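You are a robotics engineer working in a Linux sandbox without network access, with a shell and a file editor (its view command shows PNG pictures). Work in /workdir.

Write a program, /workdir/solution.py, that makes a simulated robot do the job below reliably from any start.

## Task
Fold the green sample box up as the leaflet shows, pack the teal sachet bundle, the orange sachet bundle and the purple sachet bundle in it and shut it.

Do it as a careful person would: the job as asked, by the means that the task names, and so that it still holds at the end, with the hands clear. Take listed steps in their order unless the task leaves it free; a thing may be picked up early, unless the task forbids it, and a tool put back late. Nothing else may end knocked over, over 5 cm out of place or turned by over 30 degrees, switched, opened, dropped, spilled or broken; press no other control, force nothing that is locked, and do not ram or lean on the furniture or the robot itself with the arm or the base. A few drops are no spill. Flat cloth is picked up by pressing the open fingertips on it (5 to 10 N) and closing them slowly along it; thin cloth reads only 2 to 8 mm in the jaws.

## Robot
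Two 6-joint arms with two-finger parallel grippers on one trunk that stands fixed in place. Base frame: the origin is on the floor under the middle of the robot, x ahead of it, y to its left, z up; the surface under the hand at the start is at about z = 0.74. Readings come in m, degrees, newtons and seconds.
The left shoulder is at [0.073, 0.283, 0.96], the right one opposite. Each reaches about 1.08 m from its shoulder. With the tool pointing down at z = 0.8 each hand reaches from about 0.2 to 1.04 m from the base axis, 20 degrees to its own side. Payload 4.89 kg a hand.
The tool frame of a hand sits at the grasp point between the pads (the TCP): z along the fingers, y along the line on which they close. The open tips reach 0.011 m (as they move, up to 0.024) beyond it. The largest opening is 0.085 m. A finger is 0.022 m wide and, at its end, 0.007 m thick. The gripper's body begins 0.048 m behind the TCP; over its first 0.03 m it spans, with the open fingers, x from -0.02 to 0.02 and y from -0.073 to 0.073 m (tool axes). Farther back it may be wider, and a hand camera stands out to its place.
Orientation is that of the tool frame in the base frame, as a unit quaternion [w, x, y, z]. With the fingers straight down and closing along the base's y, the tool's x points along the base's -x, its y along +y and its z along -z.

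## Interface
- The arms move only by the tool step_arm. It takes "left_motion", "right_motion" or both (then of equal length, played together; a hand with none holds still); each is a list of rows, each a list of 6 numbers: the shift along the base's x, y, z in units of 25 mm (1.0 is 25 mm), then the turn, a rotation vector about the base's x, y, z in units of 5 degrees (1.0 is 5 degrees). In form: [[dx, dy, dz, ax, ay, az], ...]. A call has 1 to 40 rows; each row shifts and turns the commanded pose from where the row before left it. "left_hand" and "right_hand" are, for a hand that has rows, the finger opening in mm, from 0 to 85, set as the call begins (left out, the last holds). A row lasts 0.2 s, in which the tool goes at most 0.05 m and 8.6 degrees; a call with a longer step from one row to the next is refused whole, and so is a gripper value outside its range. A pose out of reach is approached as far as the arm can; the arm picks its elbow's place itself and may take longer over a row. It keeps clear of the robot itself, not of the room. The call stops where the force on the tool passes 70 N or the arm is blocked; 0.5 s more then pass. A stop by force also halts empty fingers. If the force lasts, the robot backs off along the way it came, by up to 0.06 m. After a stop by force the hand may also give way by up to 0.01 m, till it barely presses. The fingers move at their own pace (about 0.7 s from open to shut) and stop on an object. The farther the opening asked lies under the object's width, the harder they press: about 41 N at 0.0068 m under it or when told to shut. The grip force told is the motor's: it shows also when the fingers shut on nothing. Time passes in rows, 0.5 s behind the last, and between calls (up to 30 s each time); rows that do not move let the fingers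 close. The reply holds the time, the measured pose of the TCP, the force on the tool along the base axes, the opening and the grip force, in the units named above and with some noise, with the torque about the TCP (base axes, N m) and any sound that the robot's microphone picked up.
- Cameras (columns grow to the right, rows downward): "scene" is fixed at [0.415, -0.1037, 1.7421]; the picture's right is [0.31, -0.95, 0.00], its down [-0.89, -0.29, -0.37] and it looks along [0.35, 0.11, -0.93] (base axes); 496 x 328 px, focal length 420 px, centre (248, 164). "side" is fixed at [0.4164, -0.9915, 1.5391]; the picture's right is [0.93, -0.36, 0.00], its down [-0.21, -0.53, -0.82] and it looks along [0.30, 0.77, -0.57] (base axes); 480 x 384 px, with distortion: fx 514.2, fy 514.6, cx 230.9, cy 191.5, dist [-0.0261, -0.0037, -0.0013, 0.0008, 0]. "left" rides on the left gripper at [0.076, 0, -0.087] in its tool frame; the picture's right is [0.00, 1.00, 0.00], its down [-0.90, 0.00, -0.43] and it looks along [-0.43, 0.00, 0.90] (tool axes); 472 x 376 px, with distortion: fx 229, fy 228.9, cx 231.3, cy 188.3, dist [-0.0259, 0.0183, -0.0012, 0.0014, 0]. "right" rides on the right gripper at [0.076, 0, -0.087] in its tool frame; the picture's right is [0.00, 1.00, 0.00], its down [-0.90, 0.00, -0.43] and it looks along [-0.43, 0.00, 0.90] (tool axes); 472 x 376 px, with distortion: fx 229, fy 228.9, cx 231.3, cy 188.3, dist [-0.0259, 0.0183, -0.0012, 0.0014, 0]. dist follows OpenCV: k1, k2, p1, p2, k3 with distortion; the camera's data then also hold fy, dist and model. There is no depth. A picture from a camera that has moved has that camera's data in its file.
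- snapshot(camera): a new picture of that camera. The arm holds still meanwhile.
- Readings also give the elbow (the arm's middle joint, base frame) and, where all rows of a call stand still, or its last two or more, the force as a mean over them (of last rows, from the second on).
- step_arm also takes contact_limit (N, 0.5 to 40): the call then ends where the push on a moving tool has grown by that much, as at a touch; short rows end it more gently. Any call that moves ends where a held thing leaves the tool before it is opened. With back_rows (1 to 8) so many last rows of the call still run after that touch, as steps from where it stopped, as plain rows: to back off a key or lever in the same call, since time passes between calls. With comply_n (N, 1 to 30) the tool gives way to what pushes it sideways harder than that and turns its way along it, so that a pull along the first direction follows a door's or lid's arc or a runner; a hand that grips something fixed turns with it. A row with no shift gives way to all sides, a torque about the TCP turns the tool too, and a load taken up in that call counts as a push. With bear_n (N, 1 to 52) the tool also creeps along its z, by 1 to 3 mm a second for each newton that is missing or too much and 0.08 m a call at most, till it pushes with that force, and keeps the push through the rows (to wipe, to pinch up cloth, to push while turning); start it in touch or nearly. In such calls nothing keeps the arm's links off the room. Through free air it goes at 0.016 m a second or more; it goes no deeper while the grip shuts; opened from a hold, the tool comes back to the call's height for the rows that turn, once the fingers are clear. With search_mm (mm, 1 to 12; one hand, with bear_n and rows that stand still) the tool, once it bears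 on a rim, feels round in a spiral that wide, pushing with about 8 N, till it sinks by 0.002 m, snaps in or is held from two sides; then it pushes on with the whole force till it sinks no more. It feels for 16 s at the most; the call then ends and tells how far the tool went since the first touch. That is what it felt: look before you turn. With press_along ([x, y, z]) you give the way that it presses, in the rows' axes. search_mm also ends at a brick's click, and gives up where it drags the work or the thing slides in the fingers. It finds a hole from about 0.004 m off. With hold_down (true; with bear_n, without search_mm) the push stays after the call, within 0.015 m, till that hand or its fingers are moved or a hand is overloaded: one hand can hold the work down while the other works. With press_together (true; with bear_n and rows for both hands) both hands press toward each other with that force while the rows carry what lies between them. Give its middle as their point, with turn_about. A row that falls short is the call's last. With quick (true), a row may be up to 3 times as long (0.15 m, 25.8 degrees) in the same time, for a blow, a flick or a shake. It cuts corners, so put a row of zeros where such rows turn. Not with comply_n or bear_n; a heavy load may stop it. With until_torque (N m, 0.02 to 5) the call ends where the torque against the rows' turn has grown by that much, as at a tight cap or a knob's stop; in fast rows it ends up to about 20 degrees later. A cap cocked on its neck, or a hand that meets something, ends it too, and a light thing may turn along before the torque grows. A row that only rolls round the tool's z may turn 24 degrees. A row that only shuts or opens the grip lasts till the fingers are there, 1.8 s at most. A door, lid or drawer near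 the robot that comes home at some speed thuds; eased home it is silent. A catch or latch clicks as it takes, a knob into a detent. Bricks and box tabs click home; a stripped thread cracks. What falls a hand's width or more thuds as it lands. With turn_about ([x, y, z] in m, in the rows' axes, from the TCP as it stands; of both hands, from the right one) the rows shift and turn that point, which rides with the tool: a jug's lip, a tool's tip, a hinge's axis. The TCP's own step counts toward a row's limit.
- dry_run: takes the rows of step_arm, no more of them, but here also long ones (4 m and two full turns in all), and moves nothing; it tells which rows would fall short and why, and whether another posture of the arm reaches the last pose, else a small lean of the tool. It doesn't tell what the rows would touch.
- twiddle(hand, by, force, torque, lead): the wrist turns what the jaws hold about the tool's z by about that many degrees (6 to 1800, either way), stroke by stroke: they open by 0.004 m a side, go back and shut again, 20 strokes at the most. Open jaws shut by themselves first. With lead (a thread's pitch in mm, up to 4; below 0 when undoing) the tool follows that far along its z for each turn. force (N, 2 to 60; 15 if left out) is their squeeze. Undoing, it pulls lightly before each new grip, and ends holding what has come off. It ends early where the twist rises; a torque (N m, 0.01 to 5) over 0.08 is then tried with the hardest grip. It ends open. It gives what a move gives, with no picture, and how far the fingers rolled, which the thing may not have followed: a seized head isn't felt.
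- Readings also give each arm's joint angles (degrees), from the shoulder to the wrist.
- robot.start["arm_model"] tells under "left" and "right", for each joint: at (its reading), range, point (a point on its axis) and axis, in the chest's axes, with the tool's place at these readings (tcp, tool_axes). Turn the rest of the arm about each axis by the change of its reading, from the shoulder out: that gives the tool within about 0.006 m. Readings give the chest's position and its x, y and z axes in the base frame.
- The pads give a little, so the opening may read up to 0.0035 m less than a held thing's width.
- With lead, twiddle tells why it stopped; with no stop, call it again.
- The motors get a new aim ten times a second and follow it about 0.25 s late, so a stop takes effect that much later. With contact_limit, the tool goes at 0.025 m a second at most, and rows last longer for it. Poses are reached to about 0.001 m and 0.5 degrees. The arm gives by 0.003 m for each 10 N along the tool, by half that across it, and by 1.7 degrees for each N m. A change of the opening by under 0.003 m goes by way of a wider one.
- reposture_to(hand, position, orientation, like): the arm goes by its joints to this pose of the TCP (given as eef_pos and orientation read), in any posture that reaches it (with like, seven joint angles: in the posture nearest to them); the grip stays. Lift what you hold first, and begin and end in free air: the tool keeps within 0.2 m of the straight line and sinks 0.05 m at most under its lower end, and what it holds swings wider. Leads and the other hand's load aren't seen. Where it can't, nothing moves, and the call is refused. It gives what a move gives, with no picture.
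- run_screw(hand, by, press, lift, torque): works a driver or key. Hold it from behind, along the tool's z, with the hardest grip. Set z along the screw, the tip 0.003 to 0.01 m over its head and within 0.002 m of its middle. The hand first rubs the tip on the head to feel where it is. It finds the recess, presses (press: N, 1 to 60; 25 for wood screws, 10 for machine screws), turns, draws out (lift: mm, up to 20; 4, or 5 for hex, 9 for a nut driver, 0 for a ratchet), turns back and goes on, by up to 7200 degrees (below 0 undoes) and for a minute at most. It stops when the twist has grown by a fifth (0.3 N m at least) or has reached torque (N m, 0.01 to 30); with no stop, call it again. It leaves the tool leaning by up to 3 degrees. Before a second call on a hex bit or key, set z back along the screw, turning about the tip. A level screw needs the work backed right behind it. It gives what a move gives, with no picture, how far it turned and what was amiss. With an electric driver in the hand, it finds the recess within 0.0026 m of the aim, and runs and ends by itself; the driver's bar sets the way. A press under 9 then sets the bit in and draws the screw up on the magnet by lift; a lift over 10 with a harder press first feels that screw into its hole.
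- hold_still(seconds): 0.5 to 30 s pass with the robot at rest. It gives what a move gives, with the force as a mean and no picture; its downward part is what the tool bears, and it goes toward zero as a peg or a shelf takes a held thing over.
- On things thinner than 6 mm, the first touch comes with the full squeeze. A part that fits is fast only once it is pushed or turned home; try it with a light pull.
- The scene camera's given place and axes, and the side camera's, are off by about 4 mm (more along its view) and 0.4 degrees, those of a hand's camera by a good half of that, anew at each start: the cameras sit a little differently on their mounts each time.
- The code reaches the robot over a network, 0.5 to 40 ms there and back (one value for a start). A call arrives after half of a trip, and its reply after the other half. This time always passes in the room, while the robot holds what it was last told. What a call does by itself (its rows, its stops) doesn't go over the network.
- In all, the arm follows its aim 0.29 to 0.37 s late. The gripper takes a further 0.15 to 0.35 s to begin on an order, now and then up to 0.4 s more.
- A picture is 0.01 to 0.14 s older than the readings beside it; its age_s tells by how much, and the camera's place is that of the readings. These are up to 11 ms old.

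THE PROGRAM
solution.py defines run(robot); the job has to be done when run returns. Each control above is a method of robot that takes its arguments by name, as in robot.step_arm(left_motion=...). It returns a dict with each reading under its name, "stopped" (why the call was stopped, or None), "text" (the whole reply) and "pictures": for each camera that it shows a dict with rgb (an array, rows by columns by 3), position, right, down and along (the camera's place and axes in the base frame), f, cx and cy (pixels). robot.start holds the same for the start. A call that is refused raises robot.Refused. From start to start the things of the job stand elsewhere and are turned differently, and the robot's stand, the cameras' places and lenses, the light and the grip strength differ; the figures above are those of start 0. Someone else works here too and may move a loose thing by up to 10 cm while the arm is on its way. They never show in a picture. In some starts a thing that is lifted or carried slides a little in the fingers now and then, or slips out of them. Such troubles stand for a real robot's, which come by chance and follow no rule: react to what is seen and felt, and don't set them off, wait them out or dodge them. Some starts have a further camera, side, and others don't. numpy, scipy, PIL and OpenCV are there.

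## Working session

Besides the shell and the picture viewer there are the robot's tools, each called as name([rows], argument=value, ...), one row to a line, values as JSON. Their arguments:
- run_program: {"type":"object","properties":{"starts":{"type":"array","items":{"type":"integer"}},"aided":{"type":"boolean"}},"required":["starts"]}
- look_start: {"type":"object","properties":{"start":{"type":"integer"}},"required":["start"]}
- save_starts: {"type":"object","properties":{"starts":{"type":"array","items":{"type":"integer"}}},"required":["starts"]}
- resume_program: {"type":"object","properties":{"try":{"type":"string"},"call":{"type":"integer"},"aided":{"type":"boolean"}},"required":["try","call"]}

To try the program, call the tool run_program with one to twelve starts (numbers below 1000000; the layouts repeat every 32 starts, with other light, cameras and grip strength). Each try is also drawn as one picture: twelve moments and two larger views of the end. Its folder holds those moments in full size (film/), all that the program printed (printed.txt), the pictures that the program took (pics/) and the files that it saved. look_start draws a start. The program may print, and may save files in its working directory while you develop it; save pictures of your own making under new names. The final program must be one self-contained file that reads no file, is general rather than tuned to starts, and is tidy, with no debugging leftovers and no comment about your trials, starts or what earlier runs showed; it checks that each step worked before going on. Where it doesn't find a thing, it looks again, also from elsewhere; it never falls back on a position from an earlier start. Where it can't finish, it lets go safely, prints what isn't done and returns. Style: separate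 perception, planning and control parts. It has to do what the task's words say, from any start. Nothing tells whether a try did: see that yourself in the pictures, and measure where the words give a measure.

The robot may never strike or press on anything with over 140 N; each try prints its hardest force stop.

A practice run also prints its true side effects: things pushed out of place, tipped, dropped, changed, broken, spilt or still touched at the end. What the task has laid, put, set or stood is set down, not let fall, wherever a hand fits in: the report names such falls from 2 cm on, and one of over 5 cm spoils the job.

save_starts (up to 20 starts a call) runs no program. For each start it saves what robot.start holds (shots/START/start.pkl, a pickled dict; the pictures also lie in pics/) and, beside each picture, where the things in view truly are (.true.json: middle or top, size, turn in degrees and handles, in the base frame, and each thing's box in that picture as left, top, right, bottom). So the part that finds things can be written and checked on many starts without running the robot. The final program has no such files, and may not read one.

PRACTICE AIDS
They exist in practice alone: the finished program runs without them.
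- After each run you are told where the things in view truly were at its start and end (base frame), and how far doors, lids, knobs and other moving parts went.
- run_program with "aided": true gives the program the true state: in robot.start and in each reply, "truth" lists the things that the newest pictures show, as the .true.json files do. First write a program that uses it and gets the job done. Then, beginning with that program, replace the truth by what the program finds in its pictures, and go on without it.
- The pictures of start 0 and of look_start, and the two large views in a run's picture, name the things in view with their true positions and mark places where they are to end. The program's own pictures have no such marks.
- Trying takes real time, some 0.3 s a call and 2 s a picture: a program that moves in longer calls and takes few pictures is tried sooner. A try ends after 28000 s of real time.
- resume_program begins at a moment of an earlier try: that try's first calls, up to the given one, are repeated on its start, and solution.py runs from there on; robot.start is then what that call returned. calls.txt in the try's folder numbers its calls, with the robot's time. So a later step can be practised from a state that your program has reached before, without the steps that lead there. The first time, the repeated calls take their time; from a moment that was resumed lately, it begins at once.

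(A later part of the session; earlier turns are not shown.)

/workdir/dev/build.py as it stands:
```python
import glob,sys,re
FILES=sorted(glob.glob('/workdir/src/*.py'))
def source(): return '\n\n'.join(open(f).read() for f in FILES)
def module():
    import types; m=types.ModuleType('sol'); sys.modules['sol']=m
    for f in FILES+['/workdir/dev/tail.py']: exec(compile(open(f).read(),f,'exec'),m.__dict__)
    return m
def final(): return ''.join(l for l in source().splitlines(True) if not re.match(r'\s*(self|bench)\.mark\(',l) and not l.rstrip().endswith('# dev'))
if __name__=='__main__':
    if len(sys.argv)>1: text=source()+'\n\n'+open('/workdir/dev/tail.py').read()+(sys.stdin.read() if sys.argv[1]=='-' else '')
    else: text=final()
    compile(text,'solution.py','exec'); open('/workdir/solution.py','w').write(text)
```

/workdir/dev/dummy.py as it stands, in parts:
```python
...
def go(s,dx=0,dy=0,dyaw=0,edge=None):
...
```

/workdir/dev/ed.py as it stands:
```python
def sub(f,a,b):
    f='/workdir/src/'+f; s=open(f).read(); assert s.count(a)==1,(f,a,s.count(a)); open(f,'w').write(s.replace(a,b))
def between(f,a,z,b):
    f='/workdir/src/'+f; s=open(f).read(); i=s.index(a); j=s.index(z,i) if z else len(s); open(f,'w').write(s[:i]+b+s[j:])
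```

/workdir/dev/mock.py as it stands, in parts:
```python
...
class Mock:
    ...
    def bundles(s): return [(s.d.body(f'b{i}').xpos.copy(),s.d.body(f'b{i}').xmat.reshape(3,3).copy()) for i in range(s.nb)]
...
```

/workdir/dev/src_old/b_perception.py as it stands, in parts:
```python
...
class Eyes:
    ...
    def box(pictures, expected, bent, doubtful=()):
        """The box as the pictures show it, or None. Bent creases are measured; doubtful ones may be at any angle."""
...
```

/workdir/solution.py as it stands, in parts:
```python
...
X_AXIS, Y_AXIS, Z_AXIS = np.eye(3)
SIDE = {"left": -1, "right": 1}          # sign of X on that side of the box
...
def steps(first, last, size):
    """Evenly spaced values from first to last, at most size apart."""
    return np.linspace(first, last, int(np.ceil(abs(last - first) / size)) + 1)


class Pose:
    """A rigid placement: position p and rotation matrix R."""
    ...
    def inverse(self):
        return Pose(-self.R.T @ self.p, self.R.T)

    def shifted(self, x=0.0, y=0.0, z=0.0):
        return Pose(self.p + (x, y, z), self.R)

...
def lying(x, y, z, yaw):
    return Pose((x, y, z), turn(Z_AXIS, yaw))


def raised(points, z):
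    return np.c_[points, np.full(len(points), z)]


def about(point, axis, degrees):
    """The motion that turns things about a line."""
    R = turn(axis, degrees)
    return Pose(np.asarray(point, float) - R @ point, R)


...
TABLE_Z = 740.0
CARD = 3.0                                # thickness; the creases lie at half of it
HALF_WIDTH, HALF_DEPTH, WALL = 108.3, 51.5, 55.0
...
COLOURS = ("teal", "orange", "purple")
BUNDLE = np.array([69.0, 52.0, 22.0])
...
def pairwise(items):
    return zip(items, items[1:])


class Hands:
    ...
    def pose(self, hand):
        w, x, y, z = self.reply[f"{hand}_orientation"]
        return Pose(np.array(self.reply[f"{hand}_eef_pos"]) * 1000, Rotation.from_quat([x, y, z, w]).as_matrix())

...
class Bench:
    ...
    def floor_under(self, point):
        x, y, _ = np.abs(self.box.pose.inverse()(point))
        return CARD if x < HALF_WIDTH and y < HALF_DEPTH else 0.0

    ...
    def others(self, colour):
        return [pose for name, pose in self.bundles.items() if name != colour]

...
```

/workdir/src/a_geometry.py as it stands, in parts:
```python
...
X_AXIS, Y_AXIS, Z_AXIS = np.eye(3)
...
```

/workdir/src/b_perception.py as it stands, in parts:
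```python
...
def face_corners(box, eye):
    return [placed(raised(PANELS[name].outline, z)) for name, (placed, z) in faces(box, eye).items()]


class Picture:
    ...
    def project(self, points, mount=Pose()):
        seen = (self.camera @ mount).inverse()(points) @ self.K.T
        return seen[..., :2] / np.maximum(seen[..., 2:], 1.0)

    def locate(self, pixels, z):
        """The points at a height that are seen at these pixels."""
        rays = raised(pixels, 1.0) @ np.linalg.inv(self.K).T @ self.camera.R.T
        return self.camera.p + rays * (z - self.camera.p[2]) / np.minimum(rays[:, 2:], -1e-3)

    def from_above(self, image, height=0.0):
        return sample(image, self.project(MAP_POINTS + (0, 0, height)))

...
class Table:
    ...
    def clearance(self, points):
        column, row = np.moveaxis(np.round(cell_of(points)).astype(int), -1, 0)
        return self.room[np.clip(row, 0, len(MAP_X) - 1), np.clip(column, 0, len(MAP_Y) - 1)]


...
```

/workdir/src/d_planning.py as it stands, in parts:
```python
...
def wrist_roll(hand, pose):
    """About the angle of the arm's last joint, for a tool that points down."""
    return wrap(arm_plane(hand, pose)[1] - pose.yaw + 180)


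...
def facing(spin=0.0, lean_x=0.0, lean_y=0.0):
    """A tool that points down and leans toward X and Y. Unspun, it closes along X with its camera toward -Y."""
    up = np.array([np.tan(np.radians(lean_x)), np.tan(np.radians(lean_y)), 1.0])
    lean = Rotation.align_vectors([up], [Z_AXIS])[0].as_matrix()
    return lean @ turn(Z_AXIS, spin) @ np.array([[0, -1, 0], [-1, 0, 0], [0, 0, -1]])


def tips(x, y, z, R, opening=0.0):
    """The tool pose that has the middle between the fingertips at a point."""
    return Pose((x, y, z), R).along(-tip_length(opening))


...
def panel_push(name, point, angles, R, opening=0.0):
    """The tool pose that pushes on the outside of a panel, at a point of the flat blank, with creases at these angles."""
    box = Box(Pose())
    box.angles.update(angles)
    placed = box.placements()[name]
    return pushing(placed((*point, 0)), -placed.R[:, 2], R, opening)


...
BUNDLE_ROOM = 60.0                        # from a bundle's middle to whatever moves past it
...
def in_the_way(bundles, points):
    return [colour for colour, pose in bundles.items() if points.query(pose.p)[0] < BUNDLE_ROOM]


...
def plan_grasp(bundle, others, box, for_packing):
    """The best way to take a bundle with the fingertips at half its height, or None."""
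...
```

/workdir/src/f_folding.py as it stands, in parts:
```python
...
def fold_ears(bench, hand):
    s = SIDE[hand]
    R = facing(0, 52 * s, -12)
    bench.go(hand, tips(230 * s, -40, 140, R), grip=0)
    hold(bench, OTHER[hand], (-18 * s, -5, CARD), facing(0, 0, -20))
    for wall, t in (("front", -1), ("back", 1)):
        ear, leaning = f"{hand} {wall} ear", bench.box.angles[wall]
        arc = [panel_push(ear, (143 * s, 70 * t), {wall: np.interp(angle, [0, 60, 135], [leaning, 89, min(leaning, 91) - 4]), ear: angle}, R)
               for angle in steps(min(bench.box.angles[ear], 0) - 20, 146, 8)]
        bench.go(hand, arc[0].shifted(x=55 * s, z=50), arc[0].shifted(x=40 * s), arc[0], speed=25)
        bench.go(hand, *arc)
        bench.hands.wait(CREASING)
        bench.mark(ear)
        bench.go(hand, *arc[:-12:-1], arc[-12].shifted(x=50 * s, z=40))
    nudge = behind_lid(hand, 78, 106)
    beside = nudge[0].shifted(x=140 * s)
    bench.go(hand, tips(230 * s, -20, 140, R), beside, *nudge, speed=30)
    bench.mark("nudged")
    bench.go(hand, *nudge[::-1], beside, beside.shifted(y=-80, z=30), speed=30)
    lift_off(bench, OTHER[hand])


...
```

```bash
cd /workdir; cat src/g_packing.py src/h_job.py; cat dev/dummy.py; grep -n "locate\|Y_AXIS" -r src dev/*.py | head
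```

```text
# ======================================================================================
# Skills: the bundles
# ======================================================================================

CARRY = 32.0                              # of a bundle over the table: just clear of the others
SLOTS = {"teal": -44.0, "orange": 44.0}   # X of the first two; nearer the side walls there is no room for the hand


def reach_over(bench, hand, tool, opening):
    """Brings an empty hand over a pose, round the lid if that stands up."""
    hover = tool.shifted(z=HOVER)
    ways = way_round(bench.stand(), tool.p, 170) if bench.box.angles["back"] > 10 and not bench.floor_under(tool.p) else []
    bench.hands.travel({hand: [Pose(way, hover.R) for way in ways] + [hover]}, grips={hand: opening})


def fetch(bench, colour, for_packing):
    """Takes a bundle, after a close look at it, and lifts it a little. Returns the grasp."""
    hands, grasp = bench.hands, None
    for _ in range(4):
        known, before = bench.bundles[colour], grasp
        grasp = plan_grasp(known, bench.others(colour), bench.box, for_packing)
        if not grasp:
            raise Mishap(f"the {colour} bundle cannot be taken where it lies")
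        if before and before.hand != grasp.hand:
            bench.withdraw()
        reach_over(bench, grasp.hand, grasp.seat @ grasp.tool, grasp.opening)
        if colour not in bench.inspect_bundles(grasp.hand, known.p):
            raise Mishap(f"the {colour} bundle is no longer where it was")
        seen = bench.bundles[colour]
        swing = wrap(seen.yaw - known.yaw, 180)
        if np.linalg.norm(seen.p - known.p) < 12 and abs(swing) < 10:
            break
    grasp.seat = lying(*seen.p, grasp.seat.yaw + swing)
    tool = grasp.seat @ grasp.tool
    hands.move(grasp.hand, tool.shifted(z=30), speed=20)
    if hands.move(grasp.hand, tool, speed=5, contact_limit=6):
        raise Mishap(f"the fingers did not get down beside the {colour} bundle")
    hands.grip(grasp.hand, 0)
    bench.mark(f"gripped {hands.opening(grasp.hand):.1f}", colour)
    check_grip(bench, colour, grasp)
    return grasp


def check_grip(bench, colour, grasp):
    if abs(bench.hands.opening(grasp.hand) - grasp.width + 1.5) > 4:
        raise Mishap(f"the {colour} bundle is not in the fingers")


def carry(bench, colour, grasp, seats, **how):
    if bench.hands.move(grasp.hand, *(seat @ grasp.tool for seat in seats), carrying=True, **how):
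        raise Mishap(f"the {colour} bundle slipped out of the fingers")
    check_grip(bench, colour, grasp)


def set_down(bench, colour, grasp, seat, early=np.inf):
    """Lowers a bundle till it rests and lets it go; not, and returns False, if it rests earlier than allowed."""
    hands, tool = bench.hands, seat @ grasp.tool
    height = hands.touch_down(grasp.hand, tool, limit=4, carrying=True)
    bench.mark(f"set down {height:.1f}", colour)
    check_grip(bench, colour, grasp)
    if height > early:
        return False
    hands.grip(grasp.hand, grasp.width + 5)
    hands.move(grasp.hand, tool.shifted(z=25), speed=10)
    hands.move(grasp.hand, tool.shifted(z=HOVER))
    bench.bundles[colour] = seat @ lying(0, 0, 0, 90 * (grasp.width == BUNDLE[1]))
    if colour not in bench.inspect_bundles(grasp.hand, seat.p):
        raise Mishap(f"the {colour} bundle does not lie where it was set down")
    return True


def park(bench, colour, keep_off):
    """Puts a bundle somewhere else on the table."""
    grasp = fetch(bench, colour, for_packing=False)
    seat = plan_parking(grasp, bench.others(colour), bench.box, bench.table, keep_off)
    carry(bench, colour, grasp, [grasp.seat.shifted(z=CARRY), seat.shifted(z=CARRY), seat.shifted(z=20)], speed=25)
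    set_down(bench, colour, grasp, seat)


def pack(bench, colour, x):
    """Sets a bundle down in the box, across it."""
    grasp = fetch(bench, colour, for_packing=True)
    hand, box = grasp.hand, bench.box.pose
    over_wall = WALL + 14
    ways = [Pose(way, box.R) for way in way_round(box, grasp.seat.p, CARRY)[::-1]]
    if bench.floor_under(grasp.seat.p):
        ways = [grasp.seat.shifted(z=over_wall)]
    carry(bench, colour, grasp, [grasp.seat.shifted(z=CARRY), *ways], speed=25)
    held, quality = fit_bundle(bench.eyes.shoot(hand)[0], colour, ways[-1].p, ways[-1].p[2] - TABLE_Z)
    slid = ways[-1].inverse()(held.p)[1] if quality > 0.68 else 0.0
    bench.mark(f"in hand {slid:.1f} {quality:.2f}", colour, held)
    seat = box @ Pose((x, -slid, CARD))
    beside = Pose((*(ways[-1].p + 0.3 * (seat.p - ways[-1].p))[:2], TABLE_Z + over_wall), box.R)
    bench.confirm()
    carry(bench, colour, grasp, [beside, seat.shifted(z=over_wall - CARD), seat.shifted(z=32)], speed=22)
    if not set_down(bench, colour, grasp, seat, early=7):
        carry(bench, colour, grasp, [seat.shifted(z=over_wall - CARD), beside, ways[-1]], speed=22)
        raise Mishap(f"the {colour} bundle does not go in")


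def footprint(bench, colour):
    """The corners of a bundle in the box frame."""
    return (bench.box.pose.inverse() @ bench.bundles[colour])([(*BUNDLE[:2] / 2 * signs, 0) for signs in product((-1, 1), repeat=2)])


def gap_between(bench):
    """X of the middle of the gap between the first two bundles in the box, and its width."""
    left, right = sorted((footprint(bench, colour)[:, 0] for colour in SLOTS), key=np.mean)
    return (left.max() + right.min()) / 2, right.min() - left.max()


def spread(bench):
    """Makes room for the third bundle by opening the fingers between the first two."""
    R, middle = facing(0, 0, -14), gap_between(bench)[0]
    bench.go("right", tips(middle, 0, 85, R), grip=0)
    bench.confirm()
    bench.go("right", tips(middle, 0, 33, R), speed=20)
    if bench.go("right", tips(middle, 0, 11, R), speed=5, contact_limit=6):
        raise Mishap("the fingers did not get between the bundles")
    bench.go("right", *[tips(0, 0, 11, R)] * 4, grip=62)
    bench.mark(f"spread {bench.hands.opening('right'):.1f}")
    bench.hands.grip("right", 45, 2)
    bench.go("right", tips(0, 0, 85, R))
    bench.inspect_bundles("right", bench.box.pose.p)


def draw_in(bench, colour):
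    """Draws a bundle in the box away from the walls, with the fingertips on its top."""
    R, (x, y, _) = facing(0, 0, -14), footprint(bench, colour).mean(axis=0)
    bench.go("right", tips(0.9 * x, y, 85, R), grip=0)
    bench.confirm()
    bench.go("right", tips(0.9 * x, y, 33, R), speed=12)
    bench.hands.hold_down("right", 4, rows=5)
    bench.go("right", bench.here("right").shifted(np.clip(x, -58, 58) - x, 2 - y), speed=3, bear_n=4, press_along=[0, 0, -1])
    bench.go("right", bench.here("right").shifted(z=50), tips(0, 0, 85, R), grip=0)
    bench.hands.grip("right", 45, 2)
    bench.inspect_bundles("right", bench.box.pose.p)
# ======================================================================================
# The job
# ======================================================================================

def tried(bench, skill, *arguments):
    """Runs a skill; after a mishap the hands back off. Tells whether it ran to its end."""
    try:
        skill(bench, *arguments)
        return True
    except Mishap as mishap:
        print(f"{skill.__name__}: {mishap}")
        bench.back_off()
        return False


def move_aside(bench, colours, keep_off):
    """Parks the first of these bundles that can be taken."""
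    for colour in colours:
        if plan_grasp(bench.bundles[colour], bench.others(colour), bench.box, for_packing=False):
            if not tried(bench, park, colour, keep_off):
                bench.find_bundle(colour)
            return
    raise Unfinished(f"the {colours[0]} bundle cannot be taken where it lies")


def bring_to_edge(bench):
    """Slides the blank till its front wall juts out over the table's edge, with the bundles clear of it and in reach."""
    for _ in range(16):
        there = is_near(bench.box.pose, folding_edge(bench.table), 9, 25, 4)
        route, stroke = ([bench.box.pose], None) if there else plan_slide(bench.box.pose, bench.table, bench.bundles)
        keep_off = swept(route)
        awkward = in_the_way(bench.bundles, keep_off) + [
            colour for colour, pose in bench.bundles.items() if not plan_grasp(pose, bench.others(colour), bench.box, for_packing=True)]
        if awkward:
            move_aside(bench, awkward, keep_off)
        elif there:
            return
        else:
            tried(bench, slide, stroke)
        bench.look()
    raise Unfinished("the blank does not get to the table's edge")


def bring_to_work_place(bench):
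    """Draws the box back if it has strayed: the farther off the table is, or after a reach that failed, the sooner."""
    goal = work_place(bench.table)
    leeway = np.array([20, 28, 6]) * (0.3 if bench.hands.fell_short else np.interp(goal.p[0], [660, 738], [1, 0.65]))
    bench.hands.fell_short = False
    for _ in range(TRIES):
        if is_near(bench.box.pose, goal, *leeway):
            return
        tried(bench, shift_box, goal)
        bench.look()
        leeway = (14, 20, 4.5)
    if not is_near(bench.box.pose, goal, *leeway):
        raise Unfinished("the box does not get within reach")


def fold(bench, skill, arguments, expected, share=0.75, prepare=bring_to_work_place):
    """Repeats a fold till its creases are seen to keep a share of the expected angles."""
    for _ in range(TRIES):
        prepare(bench)
        tried(bench, skill, *arguments)
        bench.look(expected)
        if all(bench.box.angles[name] > share * angle for name, angle in expected.items() if angle > 0):
            return
    raise Unfinished(f"these creases do not stay folded: {', '.join(expected)}")


def fold_tray(bench):
    fold(bench, fold_front, (), {"front": 79}, prepare=bring_to_edge)
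    fold(bench, lift_back, (), {"back": 52})
    fold(bench, fold_back, (), {"back": 94, "left back ear": -35, "right back ear": -35}, share=0.93)
    for hand in ("right", "left"):
        fold(bench, fold_ears, (hand,), {f"{hand} front ear": 86, f"{hand} back ear": 83})
    for hand in ("right", "left"):
        shut = dict(zip(side_creases(hand), (90, 94, 85)))
        fold(bench, fold_side, (hand,), shut, share=0.8)
        bench.lock({**shut, f"{hand} front ear": 89, f"{hand} back ear": 89})
    bench.lock({"front": 88, "back": 87})


def pack_bundles(bench):
    for colour in COLOURS:
        for _ in range(3 * TRIES):
            bring_to_work_place(bench)
            if colour not in SLOTS and gap_between(bench)[1] < 78:
                tried(bench, spread)
                bench.look()
                continue
            packed = tried(bench, pack, colour, SLOTS.get(colour) or gap_between(bench)[0])
            bench.look()
            if not packed:
                bench.find_bundle(colour)
            if bench.floor_under(bench.bundles[colour].p) and (
                    packed or not plan_grasp(bench.bundles[colour], bench.others(colour), bench.box, for_packing=True)):
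                break
        else:
            raise Unfinished(f"the {colour} bundle is not in the box")


def clear_walls(bench):
    """Leaves room between the bundles and the walls for the lid's wings and flap."""
    for _ in range(2 * TRIES):
        corners = {colour: footprint(bench, colour) for colour in COLOURS}
        stray = [colour for colour, points in corners.items() if np.abs(points[:, 0]).max() > 91 or points[:, 1].min() < -43]
        if not stray:
            return
        if not tried(bench, draw_in, stray[0]):
            bench.look()
    raise Unfinished("the bundles leave no room for the lid's wings")


def shut_box(bench):
    clear_walls(bench)
    bench.look()
    for hand in ("left", "right"):
        fold(bench, fold_wing, (hand,), {f"{hand} wing": 85}, share=0.85)
    fold(bench, fold_flap, (), {"flap": 57, "lid": -9}, share=0.6)
    for _ in range(2 * TRIES):
        tucked = bench.box.angles["lid"] > 66 and bench.box.angles["flap"] > 75
        if bench.box.angles["lid"] < 20:
            bring_to_work_place(bench)
        finished = tried(bench, press_lid if tucked else shut_lid) and tucked
        bench.look({"lid": 92, "flap": 90})
        if finished and bench.box.angles["lid"] > 80 and bench.box.angles["flap"] > 75:
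            return
    raise Unfinished("the lid does not stay shut")


def run(robot):
    bench = Bench(robot)
    stages = {"finding the things": Bench.survey, "folding the box": fold_tray, "packing the bundles": pack_bundles, "shutting the box": shut_box}
    for number, stage in enumerate(stages.values()):
        try:
            stage(bench)
        except (Unfinished, Mishap, robot.Refused) as trouble:
            print(f"Not done: {', '.join(list(stages)[number:])} ({trouble})")
            with suppress(Mishap, robot.Refused):
                bench.back_off()
            return
    print("The box is folded, packed and shut.")
"""kinematic dry run: reach and wrist range of every skill"""
from pt import *
import pickle,inspect
def low(hand,pose,edge):
    wrist,heading=arm_plane(hand,pose); across=np.array([-sin(heading),cos(heading),0]); off=np.cross(pose.R[:,2],across); off/=np.linalg.norm(off)
    w=wrist+(60,-420*SIDE[hand],960)
    return min(np.hypot(max(edge-j[0],0),max(j[2]-740,0)) for j in (w,w-100*off,w-134*SIDE[hand]*across-100*off))
def go(s,dx=0,dy=0,dyaw=0,edge=None):
    st=pickle.load(open(f'/workdir/shots/{s}/start.pkl','rb')); rep={}
    class R:
        start=st; Refused=KeyError; t=0
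        def __init__(r): r.d=dict(st)
        def step_arm(r,**k):
            name=next((f.function for f in inspect.stack(0)[::-1] if f.function in('slide','park','pack','spread','shift_box','fold_front','lift_back','fold_back','fold_ears','fold_side','fold_wing','fold_flap','shut_lid','draw_in','withdraw')),'?')
            for h in SIDE:
                if h+'_motion' in k:
                    p=b.hands.pose(h); n=len(k[h+'_motion'])
                    for row in k[h+'_motion']:
                        row=np.array(row); assert np.linalg.norm(row[:3])*25<=50 and np.linalg.norm(row[3:])*5<=8.6,(name,row)
                        p=Pose(p.p+row[:3]*25,turn(row[3:],5)@p.R); e=rep.setdefault(name,[999,0,999]); e[2]=min(e[2],low(h,p,b.table.edge) if b.table else 999); e[0]=min(e[0],spare_reach(h,p)); e[1]=max(e[1],abs(wrist_roll(h,p)))
                    r.d[h+'_eef_pos']=p.p/1000; r.d[h+'_orientation']=np.roll(Rotation.from_matrix(p.R).as_quat(),1)
                if h+'_hand' in k: r.d[h+'_opening']=k[h+'_hand']/1000
            r.t+=n*.2+.5; r.d['text']=''; return dict(r.d)
        def hold_still(r,seconds): r.t+=seconds; return dict(r.d)
    r=R(); b=S.Bench(r)
    P=[pic(f'/workdir/shots/{s}/pics/000_{c}.png') for c in('scene','left','right')]; tp,T=truth(s)
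    b.bundles={c:lying(*np.array(T[c+' sachet bundle']['centre'][:2])*1000,740,T[c+' sachet bundle']['yaw']) for c in COLOURS}
    b.box=Box(tp); b.table=Table(P,b.box,b.bundles)
    S.Bench.mark=lambda *a:None; S.Bench.confirm=lambda s:None; S.Bench.inspect_bundles=lambda s,h,n:COLOURS; S.check_grip=lambda *a:None; S.Hands.holds=lambda s,h:True
    S.has_moved=lambda *a:False; S.fit_bundle=lambda *a:(Pose(),0); S.Eyes.shoot=lambda s,*a:[None]*3; S.gap_between=lambda b:(0,82); S.clear_walls=lambda b:None
    def td(s,hand,pose,**k): s.move(hand,pose,speed=3); return 0
    S.Hands.touch_down=td
    def look(s,expected=()):
        s.withdraw(); s.box=s.box.with_angles(dict(expected))
        if s.box.angles['front']>0: s.box.pose=lying(*(work_place(s.table).p+(dx,dy,0)),-90+dyaw)
        if s.locked: s.box.angles.update(front=88,back=88)
    S.Bench.look=look
    for v in VIEWS: b.withdraw(v)
    try: fold_tray(b); pack_bundles(b); spread(b); draw_in(b,'teal'); draw_in(b,'orange'); shut_box(b)
    except Unfinished as e: print('UNF',e)
    print(s,f'e{b.table.edge:.0f} {r.t:.0f}s',' '.join(f'{k}:{v[0]:.0f}/{v[1]:.0f}/{v[2]:.0f}' for k,v in rep.items()))
if __name__=='__main__':
    go(12,12.9,18,3.8); go(12,12.9,-18,-3.8); go(12,12.9,-18,3.8); go(12,12.9,18,-3.8); go(0,-19,-27,5.9)
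src/b_perception.py:82:    def locate(self, pixels, z):
src/a_geometry.py:22:X_AXIS, Y_AXIS, Z_AXIS = np.eye(3)
dev/t1.py:12:        pan,flat,pix,nor=p.contour_matches(b2,3); q=b2.pose.inverse()(p.locate(pix,743))
```

```bash
cd /workdir; cp -r src dev/src_before_tidy; python3 - <<'E'
import sys; sys.path.insert(0,'dev')
from ed import *
between('b_perception.py','    def locate(self, pixels, z):','    def from_above','')
sub('a_geometry.py','X_AXIS, Y_AXIS, Z_AXIS = np.eye(3)','X_AXIS, Z_AXIS = np.eye(3)[[0, 2]]')
E
grep -n "Y_AXIS" -r src dev/*.py; python3 dev/build.py; awk 'length>128 {print FILENAME": "FNR": "length": "$0}' solution.py
```

```text
solution.py: 282: 129:             at, out, on = (self.project(placed(raised(points + shift, z))) for shift in (0, outward, outward[:, ::-1] * (1, -1)))
solution.py: 284: 138:             normal *= np.sign(np.sum(normal * (out - at), axis=1, keepdims=True)) / (np.linalg.norm(normal, axis=1, keepdims=True) + 1e-9)
solution.py: 315: 135:             shadows = [eye + (corners - eye) * (eye[2] - TABLE_Z) / (eye[2] - corners[:, 2:]) for corners in face_corners(turned, eye)]
solution.py: 415: 132:             results.append((score.max(), score.max() / (seen + 1e-6), lying(*top[row + 55, column + 55, :2], TABLE_Z + floor, yaw)))
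solution.py: 674: 141:     return [tips(*about((0, HALF_DEPTH, CARD / 2), X_AXIS, angle)((64 * s, 224, -27)), facing(0, 59 * s)) for angle in steps(first, last, 5)]
solution.py: 703: 138:     """The tool with its rear fingertip on the lid, behind the crease. The more it leans forward, the farther the other bends the flap."""
solution.py: 797: 134:     corners = [first, last] if turning_point is None else [first, np.r_[turning_point, first[2]], np.r_[turning_point, last[2]], last]
solution.py: 821: 131:             pocket.spin = min(pocket.spin, pocket.spin - 180, key=lambda spin: abs(wrist_roll(hand, ahead @ Pose(R=facing(spin)))))
solution.py: 883: 131:     jaws = [(0, s * y, z, r) for s in (-1, 1) for y, z, r in ((opening / 2 + 3, 10, 7), (opening / 2 + 9, -20, 10), (50, -62, 22))]
solution.py: 911: 139:             grasps.append((3 * gap + 0.4 * min(spare, 50) + play - lean / 2 - roll / 8 - 3 * width - SIDE[hand] * bundle.p[1] / 20, grasp))
solution.py: 918: 130:     spots = spots[(spots[:, 0] > table.edge + 60) & (table.clearance(spots) > 60) & (keep_off.query(spots)[0] > BUNDLE_ROOM + 16)]
solution.py: 1074: 135:         return {hand: [tool.shifted(z=np.interp(tool.p[0] - bench.table.edge, [-64, -28, 20, 32], [-6, 1.5, 1.5, 0])) for tool in path]
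solution.py: 1183: 141:         arc = [panel_push(ear, (143 * s, 70 * t), {wall: np.interp(angle, [0, 60, 135], [leaning, 89, min(leaning, 91) - 4]), ear: angle}, R)
solution.py: 1224: 132:     """Squeezes a double wall together, rocking it so that its tab rides over the floor, and presses it down till that clicks in."""
solution.py: 1431: 133:     return (bench.box.pose.inverse() @ bench.bundles[colour])([(*BUNDLE[:2] / 2 * signs, 0) for signs in product((-1, 1), repeat=2)])
solution.py: 1499: 136:             colour for colour, pose in bench.bundles.items() if not plan_grasp(pose, bench.others(colour), bench.box, for_packing=True)]
solution.py: 1599: 146:     stages = {"finding the things": Bench.survey, "folding the box": fold_tray, "packing the bundles": pack_bundles, "shutting the box": shut_box}
```

```bash
cd /workdir; python3 - <<'E'
import sys; sys.path.insert(0,'dev')
from ed import *
sub('b_perception.py','''            at, out, on = (self.project(placed(raised(points + shift, z))) for shift in (0, outward, outward[:, ::-1] * (1, -1)))
            normal = (on - at)[:, ::-1] * (1, -1)
            normal *= np.sign(np.sum(normal * (out - at), axis=1, keepdims=True)) / (np.linalg.norm(normal, axis=1, keepdims=True) + 1e-9)
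''','''            onward = outward[:, ::-1] * (1, -1)
            at, out, on = (self.project(placed(raised(points + shift, z))) for shift in (0, outward, onward))
            normal = (on - at)[:, ::-1] * (1, -1)
            normal /= np.linalg.norm(normal, axis=1, keepdims=True) + 1e-9
            normal *= np.sign(np.sum(normal * (out - at), axis=1, keepdims=True))
''')
sub('b_perception.py','''            shadows = [eye + (corners - eye) * (eye[2] - TABLE_Z) / (eye[2] - corners[:, 2:]) for corners in face_corners(turned, eye)]
''','''            shadows = [eye + (corners - eye) * (eye[2] - TABLE_Z) / (eye[2] - corners[:, 2:])
                       for corners in face_corners(turned, eye)]
''')
sub('b_perception.py','''            results.append((score.max(), score.max() / (seen + 1e-6), lying(*top[row + 55, column + 55, :2], TABLE_Z + floor, yaw)))
''','''            pose = lying(*top[row + 55, column + 55, :2], TABLE_Z + floor, yaw)
            results.append((score.max(), score.max() / (seen + 1e-6), pose))
''')
sub('d_planning.py','''    s = SIDE[hand]
    return [tips(*about((0, HALF_DEPTH, CARD / 2), X_AXIS, angle)((64 * s, 224, -27)), facing(0, 59 * s)) for angle in steps(first, last, 5)]
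''','''    s, crease = SIDE[hand], (0, HALF_DEPTH, CARD / 2)
    return [tips(*about(crease, X_AXIS, angle)((64 * s, 224, -27)), facing(0, 59 * s)) for angle in steps(first, last, 5)]
''')
sub('d_planning.py','''    """The tool with its rear fingertip on the lid, behind the crease. The more it leans forward, the farther the other bends the flap."""
''','''    """The tool with its rear fingertip on the lid, behind the crease.

    The more it leans forward, the farther its other finger bends the flap.
    """
''')
sub('d_planning.py','''    corners = [first, last] if turning_point is None else [first, np.r_[turning_point, first[2]], np.r_[turning_point, last[2]], last]
    route = [start]
    for a, b in pairwise(corners):
''','''    turning = [] if turning_point is None else [np.r_[turning_point, end[2]] for end in (first, last)]
    route = [start]
    for a, b in pairwise([first, *turning, last]):
''')
sub('d_planning.py','''            pocket.spin = min(pocket.spin, pocket.spin - 180, key=lambda spin: abs(wrist_roll(hand, ahead @ Pose(R=facing(spin)))))
''','''            pocket.spin = min(pocket.spin, pocket.spin - 180,
                              key=lambda spin: abs(wrist_roll(hand, ahead @ Pose(R=facing(spin)))))
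''')
sub('d_planning.py','''    jaws = [(0, s * y, z, r) for s in (-1, 1) for y, z, r in ((opening / 2 + 3, 10, 7), (opening / 2 + 9, -20, 10), (50, -62, 22))]
''','''    jaw = [(opening / 2 + 3, 10, 7), (opening / 2 + 9, -20, 10), (50, -62, 22)]
    jaws = [(0, s * y, z, r) for s in (-1, 1) for y, z, r in jaw]
''')
sub('d_planning.py','''            grasps.append((3 * gap + 0.4 * min(spare, 50) + play - lean / 2 - roll / 8 - 3 * width - SIDE[hand] * bundle.p[1] / 20, grasp))
''','''            ease = 0.4 * min(spare, 50) - lean / 2 - roll / 8 - SIDE[hand] * bundle.p[1] / 20
            grasps.append((3 * gap + play - 3 * width + ease, grasp))
''')
sub('d_planning.py','''    spots = spots[(spots[:, 0] > table.edge + 60) & (table.clearance(spots) > 60) & (keep_off.query(spots)[0] > BUNDLE_ROOM + 16)]
''','''    spots = spots[(spots[:, 0] > table.edge + 60) & (table.clearance(spots) > 60)]
    spots = spots[keep_off.query(spots)[0] > BUNDLE_ROOM + 16]
''')
sub('f_folding.py','''        return {hand: [tool.shifted(z=np.interp(tool.p[0] - bench.table.edge, [-64, -28, 20, 32], [-6, 1.5, 1.5, 0])) for tool in path]
                for hand, path in paths.items()}
''','''        return {hand: [tool.shifted(z=np.interp(tool.p[0] - bench.table.edge, [-64, -28, 20, 32], [-6, 1.5, 1.5, 0]))
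                       for tool in path] for hand, path in paths.items()}
''')
sub('f_folding.py','''        arc = [panel_push(ear, (143 * s, 70 * t), {wall: np.interp(angle, [0, 60, 135], [leaning, 89, min(leaning, 91) - 4]), ear: angle}, R)
''','''        yielding = [leaning, 89, min(leaning, 91) - 4]
        arc = [panel_push(ear, (143 * s, 70 * t), {wall: np.interp(angle, [0, 60, 135], yielding), ear: angle}, R)
''')
sub('f_folding.py','''    """Squeezes a double wall together, rocking it so that its tab rides over the floor, and presses it down till that clicks in."""
''','''    """Squeezes a double wall together, rocking it so that its tab rides over the floor, and presses it till that clicks in."""
''')
sub('g_packing.py','''    return (bench.box.pose.inverse() @ bench.bundles[colour])([(*BUNDLE[:2] / 2 * signs, 0) for signs in product((-1, 1), repeat=2)])
''','''    corners = [(*BUNDLE[:2] / 2 * signs, 0) for signs in product((-1, 1), repeat=2)]
    return (bench.box.pose.inverse() @ bench.bundles[colour])(corners)
''')
sub('h_job.py','''        awkward = in_the_way(bench.bundles, keep_off) + [
            colour for colour, pose in bench.bundles.items() if not plan_grasp(pose, bench.others(colour), bench.box, for_packing=True)]
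''','''        awkward = in_the_way(bench.bundles, keep_off) + [colour for colour in COLOURS if not can_take(bench, colour)]
''')
sub('h_job.py','''def move_aside(bench, colours, keep_off):''','''def can_take(bench, colour, for_packing=True):
    return plan_grasp(bench.bundles[colour], bench.others(colour), bench.box, for_packing) is not None


def move_aside(bench, colours, keep_off):''')
sub('h_job.py','''        if plan_grasp(bench.bundles[colour], bench.others(colour), bench.box, for_packing=False):
''','''        if can_take(bench, colour, for_packing=False):
''')
sub('h_job.py','''            if bench.floor_under(bench.bundles[colour].p) and (
                    packed or not plan_grasp(bench.bundles[colour], bench.others(colour), bench.box, for_packing=True)):
''','''            if bench.floor_under(bench.bundles[colour].p) and (packed or not can_take(bench, colour)):
''')
sub('h_job.py','''    stages = {"finding the things": Bench.survey, "folding the box": fold_tray, "packing the bundles": pack_bundles, "shutting the box": shut_box}
''','''    stages = {"finding the things": Bench.survey, "folding the box": fold_tray,
              "packing the bundles": pack_bundles, "shutting the box": shut_box}
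''')
E
python3 dev/build.py; awk 'length>128 {print FILENAME": "FNR": "length": "$0}' solution.py; python3 -m pyflakes solution.py 2>&1 | head; cd dev; timeout 500 python3 -c "
import dummy; dummy.go(12,12.9,-18,-3.8)" 2>&1 | tail -5; cd ..; python3 dev/build.py; md5sum solution.py; wc -l solution.py
```

```text
python3.13: No module named pyflakes
12 e678 647s withdraw:21/150/233 park:31/72/132 slide:9/158/265 fold_front:105/79/246 lift_back:25/80/162 fold_back:52/89/233 fold_ears:75/82/154 fold_side:119/92/180 pack:44/83/213 spread:172/78/250 draw_in:164/27/270 fold_wing:131/99/275 fold_flap:104/109/112 shut_lid:85/88/262 ?:151/83/324
82a65d6b9b36c60ea5f25f48d2235638  solution.py
1624 solution.py
```

run_program(starts=[100,109,117,118,119,121,123,124,126,127,108,128], aided=false)

```text
start 100: the program ran to its end; ended at 862 s after 411 calls; force stops 0; side effects: none; picture: runs/063_start100/film.png
truly, at the start (base frame, m): green sample box middle [0.801, -0.095, 0.741], turned 150.0 degrees; teal sachet bundle middle [0.725, 0.149, 0.751], turned 66.0 degrees; green sample box inside top [0.799, -0.099, 0.743], turned 150.0 degrees; orange sachet bundle middle [0.845, 0.188, 0.751], turned 57.0 degrees; purple sachet bundle middle [0.799, -0.408, 0.751], turned 6.0 degrees; green sample box tuck flap middle [0.685, -0.294, 0.741], turned to -0.0 degrees (shut 90.0, open 0.0); green sample box right lid wing middle [0.621, -0.172, 0.741], turned to 0.0 degrees (shut 90.0, open 0.0); green sample box lid middle [0.722, -0.23, 0.741], turned to -0.0 degrees (shut 90.0, open 0.0); green sample box right inner wall middle [0.632, 0.004, 0.741], turned to 0.0 degrees (shut 90.0, open 0.0); green sample box right back ear middle [0.652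, -0.098, 0.741], turned to 0.0 degrees (shut 90.0, open 0.0); green sample box right wall top middle [0.657, -0.011, 0.741], turned to 0.0 degrees (shut 90.0, open 0.0); green sample box back wall middle [0.761, -0.163, 0.741], turned to -0.0 degrees (shut 90.0, open 0.0); green sample box right front ear middle [0.731, 0.036, 0.741], turned to -0.0 degrees (shut 90.0, open 0.0); green sample box left lid wing middle [0.823, -0.29, 0.741], turned to 0.0 degrees (shut 90.0, open 0.0); green sample box right outer wall middle [0.684, -0.026, 0.741], turned to -0.0 degrees (shut 90.0, open 0.0); green sample box left back ear middle [0.872, -0.226, 0.741], turned to 0.0 degrees (shut 90.0, open 0.0)
truly, at the end (base frame, m): green sample box middle [0.662, -0.036, 0.741], turned -89.0 degrees; teal sachet bundle middle [0.667, 0.023, 0.754], turned -1.0 degrees; green sample box inside top [0.666, -0.036, 0.743], turned -89.0 degrees; orange sachet bundle middle [0.669, -0.095, 0.754], turned 2.0 degrees; purple sachet bundle middle [0.665, -0.037, 0.754], turned 0.0 degrees; green sample box left wall top middle [0.661, 0.07, 0.797], turned to 89.4 degrees (shut 90.0, open 0.0); green sample box right wall top middle [0.663, -0.141, 0.797], turned to 90.0 degrees (shut 90.0, open 0.0); green sample box left lid wing middle [0.661, 0.062, 0.774], turned to 88.9 degrees (shut 90.0, open 0.0); green sample box right lid wing middle [0.663, -0.133, 0.774], turned to 88.9 degrees (shut 90.0, open 0.0); green sample box left outer wall middle [0.661, 0.073, 0.769], turned to 89.5 degrees (shut 90.0, open 0.0); green sample box left inner wall middle [0.661, 0.066, 0.77], turned to 89.9 degrees (shut 90.0, open 0.0); green sample box left front ear middle [0.629, 0.069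, 0.77], turned to 89.4 degrees (shut 90.0, open 0.0); green sample box right outer wall middle [0.663, -0.144, 0.769], turned to 89.5 degrees (shut 90.0, open 0.0); green sample box right inner wall middle [0.663, -0.137, 0.77], turned to 89.2 degrees (shut 90.0, open 0.0); green sample box right front ear middle [0.631, -0.141, 0.77], turned to 89.4 degrees (shut 90.0, open 0.0); green sample box left back ear middle [0.689, 0.07, 0.767], turned to 89.4 degrees (shut 90.0, open 0.0)
truly, parts that move: green sample box tuck flap turns from 90 (shut) to 0 (open) degrees: -0 at the start, -1.6 to 122.4 on the way, 88.1 at the end; green sample box right lid wing turns from 90 (shut) to 0 (open) degrees: 0 at the start, -0.1 to 148.2 on the way, 88.9 at the end; green sample box lid turns from 90 (shut) to 0 (open) degrees: -0 at the start, -16.3 to 91.3 on the way, 91.2 at the end; green sample box right inner wall turns from 90 (shut) to 0 (open) degrees: 0 at the start, 0 to 108.7 on the way, 89.2 at the end; green sample box right back ear turns from 90 (shut) to 0 (open) degrees: 0 at the start, -74.3 to 146.6 on the way, 89.4 at the end; green sample box right wall top turns from 90 (shut) to 0 (open) degrees: 0 at the start, 0 to 99.7 on the way, 90 at the end; green sample box back wall turns from 90 (shut) to 0 (open) degrees: -0 at the start, -0 to 161.3 on the way, 91.4 at the end; green sample box right front ear turns from 90 (shut) to 0 (open) degrees: -0 at the start, -7.7 to 149.2 on the way, 89.4 at the end
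The box is folded, packed and shut.

start 109: the program ran to its end; ended at 860 s after 407 calls; force stops 0; side effects: none; picture: runs/063_start109/film.png
truly, at the start (base frame, m): green sample box middle [0.861, 0.036, 0.741], turned 93.0 degrees; teal sachet bundle middle [0.664, 0.304, 0.751], turned 96.0 degrees; green sample box inside top [0.857, 0.036, 0.743], turned 93.0 degrees; orange sachet bundle middle [0.843, 0.4, 0.751], turned -173.0 degrees; purple sachet bundle middle [0.752, -0.336, 0.751], turned 71.0 degrees; green sample box left lid wing middle [0.71, -0.089, 0.741], turned to 0.0 degrees (shut 90.0, open 0.0); green sample box left back ear middle [0.79, -0.095, 0.741], turned to 0.0 degrees (shut 90.0, open 0.0); green sample box left inner wall middle [0.871, -0.16, 0.741], turned to 0.0 degrees (shut 90.0, open 0.0); green sample box left wall top middle [0.87, -0.13, 0.741], turned to -0.0 degrees (shut 90.0, open 0.0); green sample box left outer wall middle [0.868, -0.099, 0.741], turned to -0.0 degrees (shut 90.0, open 0.0); green sample box right inner wall middle [0.85, 0.233, 0.741], turned to 0.0 degrees (shut 90.0, open 0.0); green sample box right lid wing middle [0.697, 0.145, 0.741], turned to 0.0 degrees (shut 90.0, open 0.0); green sample box lid middle [0.704, 0.028, 0.741], turned to -0.0 degrees (shut 90.0, open 0.0); green sample box right back ear middle [0.776, 0.159, 0.741], turned to 0.0 degrees (shut 90.0, open 0.0); green sample box tuck flap middle [0.631, 0.024, 0.741], turned to -0.0 degrees (shut 90.0, open 0.0); green sample box right wall top middle [0.851, 0.203, 0.741], turned to 0.0 degrees (shut 90.0, open 0.0)
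truly, at the end (base frame, m): green sample box middle [0.651, -0.033, 0.741], turned -89.0 degrees; teal sachet bundle middle [0.656, 0.025, 0.754], turned 1.0 degrees; green sample box inside top [0.655, -0.032, 0.743], turned -89.0 degrees; orange sachet bundle middle [0.654, -0.092, 0.754], turned -180.0 degrees; purple sachet bundle middle [0.655, -0.031, 0.754], turned 2.0 degrees; green sample box left wall top middle [0.648, 0.073, 0.797], turned to 89.7 degrees (shut 90.0, open 0.0); green sample box right wall top middle [0.653, -0.138, 0.797], turned to 88.5 degrees (shut 90.0, open 0.0); green sample box left lid wing middle [0.649, 0.065, 0.774], turned to 88.9 degrees (shut 90.0, open 0.0); green sample box right lid wing middle [0.653, -0.13, 0.774], turned to 88.9 degrees (shut 90.0, open 0.0); green sample box left outer wall middle [0.648, 0.076, 0.769], turned to 89.5 degrees (shut 90.0, open 0.0); green sample box right outer wall middle [0.653, -0.141, 0.769], turned to 89.5 degrees (shut 90.0, open 0.0); green sample box left inner wall middle [0.648, 0.069, 0.77], turned to 89.6 degrees (shut 90.0, open 0.0); green sample box right front ear middle [0.621, -0.138, 0.77], turned to 89.4 degrees (shut 90.0, open 0.0); green sample box right inner wall middle [0.653, -0.134, 0.77], turned to 90.7 degrees (shut 90.0, open 0.0); green sample box left front ear middle [0.616, 0.072, 0.77], turned to 89.4 degrees (shut 90.0, open 0.0); green sample box left back ear middle [0.676, 0.073, 0.767], turned to 89.4 degrees (shut 90.0, open 0.0)
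truly, parts that move: green sample box left lid wing turns from 90 (shut) to 0 (open) degrees: 0 at the start, 0 to 150.8 on the way, 88.9 at the end; green sample box left back ear turns from 90 (shut) to 0 (open) degrees: 0 at the start, -73.3 to 145.7 on the way, 89.4 at the end; green sample box left inner wall turns from 90 (shut) to 0 (open) degrees: 0 at the start, 0 to 103.8 on the way, 89.6 at the end; green sample box left wall top turns from 90 (shut) to 0 (open) degrees: -0 at the start, -1 to 99.3 on the way, 89.7 at the end; green sample box left outer wall turns from 90 (shut) to 0 (open) degrees: -0 at the start, -0.1 to 90.4 on the way, 89.5 at the end; green sample box right inner wall turns from 90 (shut) to 0 (open) degrees: 0 at the start, 0 to 109.3 on the way, 90.7 at the end; green sample box right lid wing turns from 90 (shut) to 0 (open) degrees: 0 at the start, -0.7 to 149.8 on the way, 88.9 at the end; green sample box lid turns from 90 (shut) to 0 (open) degrees: -0 at the start, -16.8 to 91.3 on the way, 91.3 at the end
pack: the orange bundle is not in the fingers
The box is folded, packed and shut.

start 117: the program ran to its end; ended at 737 s after 376 calls; force stops 0; side effects: none; picture: runs/063_start117/film.png
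truly, at the start (base frame, m): green sample box middle [0.807, 0.021, 0.741], turned -91.0 degrees; teal sachet bundle middle [0.954, 0.249, 0.751], turned -42.0 degrees; green sample box inside top [0.811, 0.021, 0.743], turned -91.0 degrees; orange sachet bundle middle [0.828, 0.338, 0.751], turned -64.0 degrees; purple sachet bundle middle [0.851, -0.321, 0.751], turned -83.0 degrees; green sample box right front ear middle [0.727, -0.104, 0.741], turned to -0.0 degrees (shut 90.0, open 0.0); green sample box right inner wall middle [0.803, -0.175, 0.741], turned to -0.0 degrees (shut 90.0, open 0.0); green sample box right wall top middle [0.804, -0.145, 0.741], turned to -0.0 degrees (shut 90.0, open 0.0); green sample box right outer wall middle [0.804, -0.115, 0.741], turned to -0.0 degrees (shut 90.0, open 0.0); green sample box left front ear middle [0.732, 0.15, 0.741], turned to -0.0 degrees (shut 90.0, open 0.0); green sample box left inner wall middle [0.811, 0.218, 0.741], turned to -0.0 degrees (shut 90.0, open 0.0); green sample box left wall top middle [0.81, 0.188, 0.741], turned to -0.0 degrees (shut 90.0, open 0.0); green sample box front wall middle [0.728, 0.023, 0.741], turned to 0.0 degrees (shut 90.0, open 0.0); green sample box left outer wall middle [0.809, 0.157, 0.741], turned to -0.0 degrees (shut 90.0, open 0.0); green sample box right back ear middle [0.882, -0.107, 0.741], turned to 0.0 degrees (shut 90.0, open 0.0)
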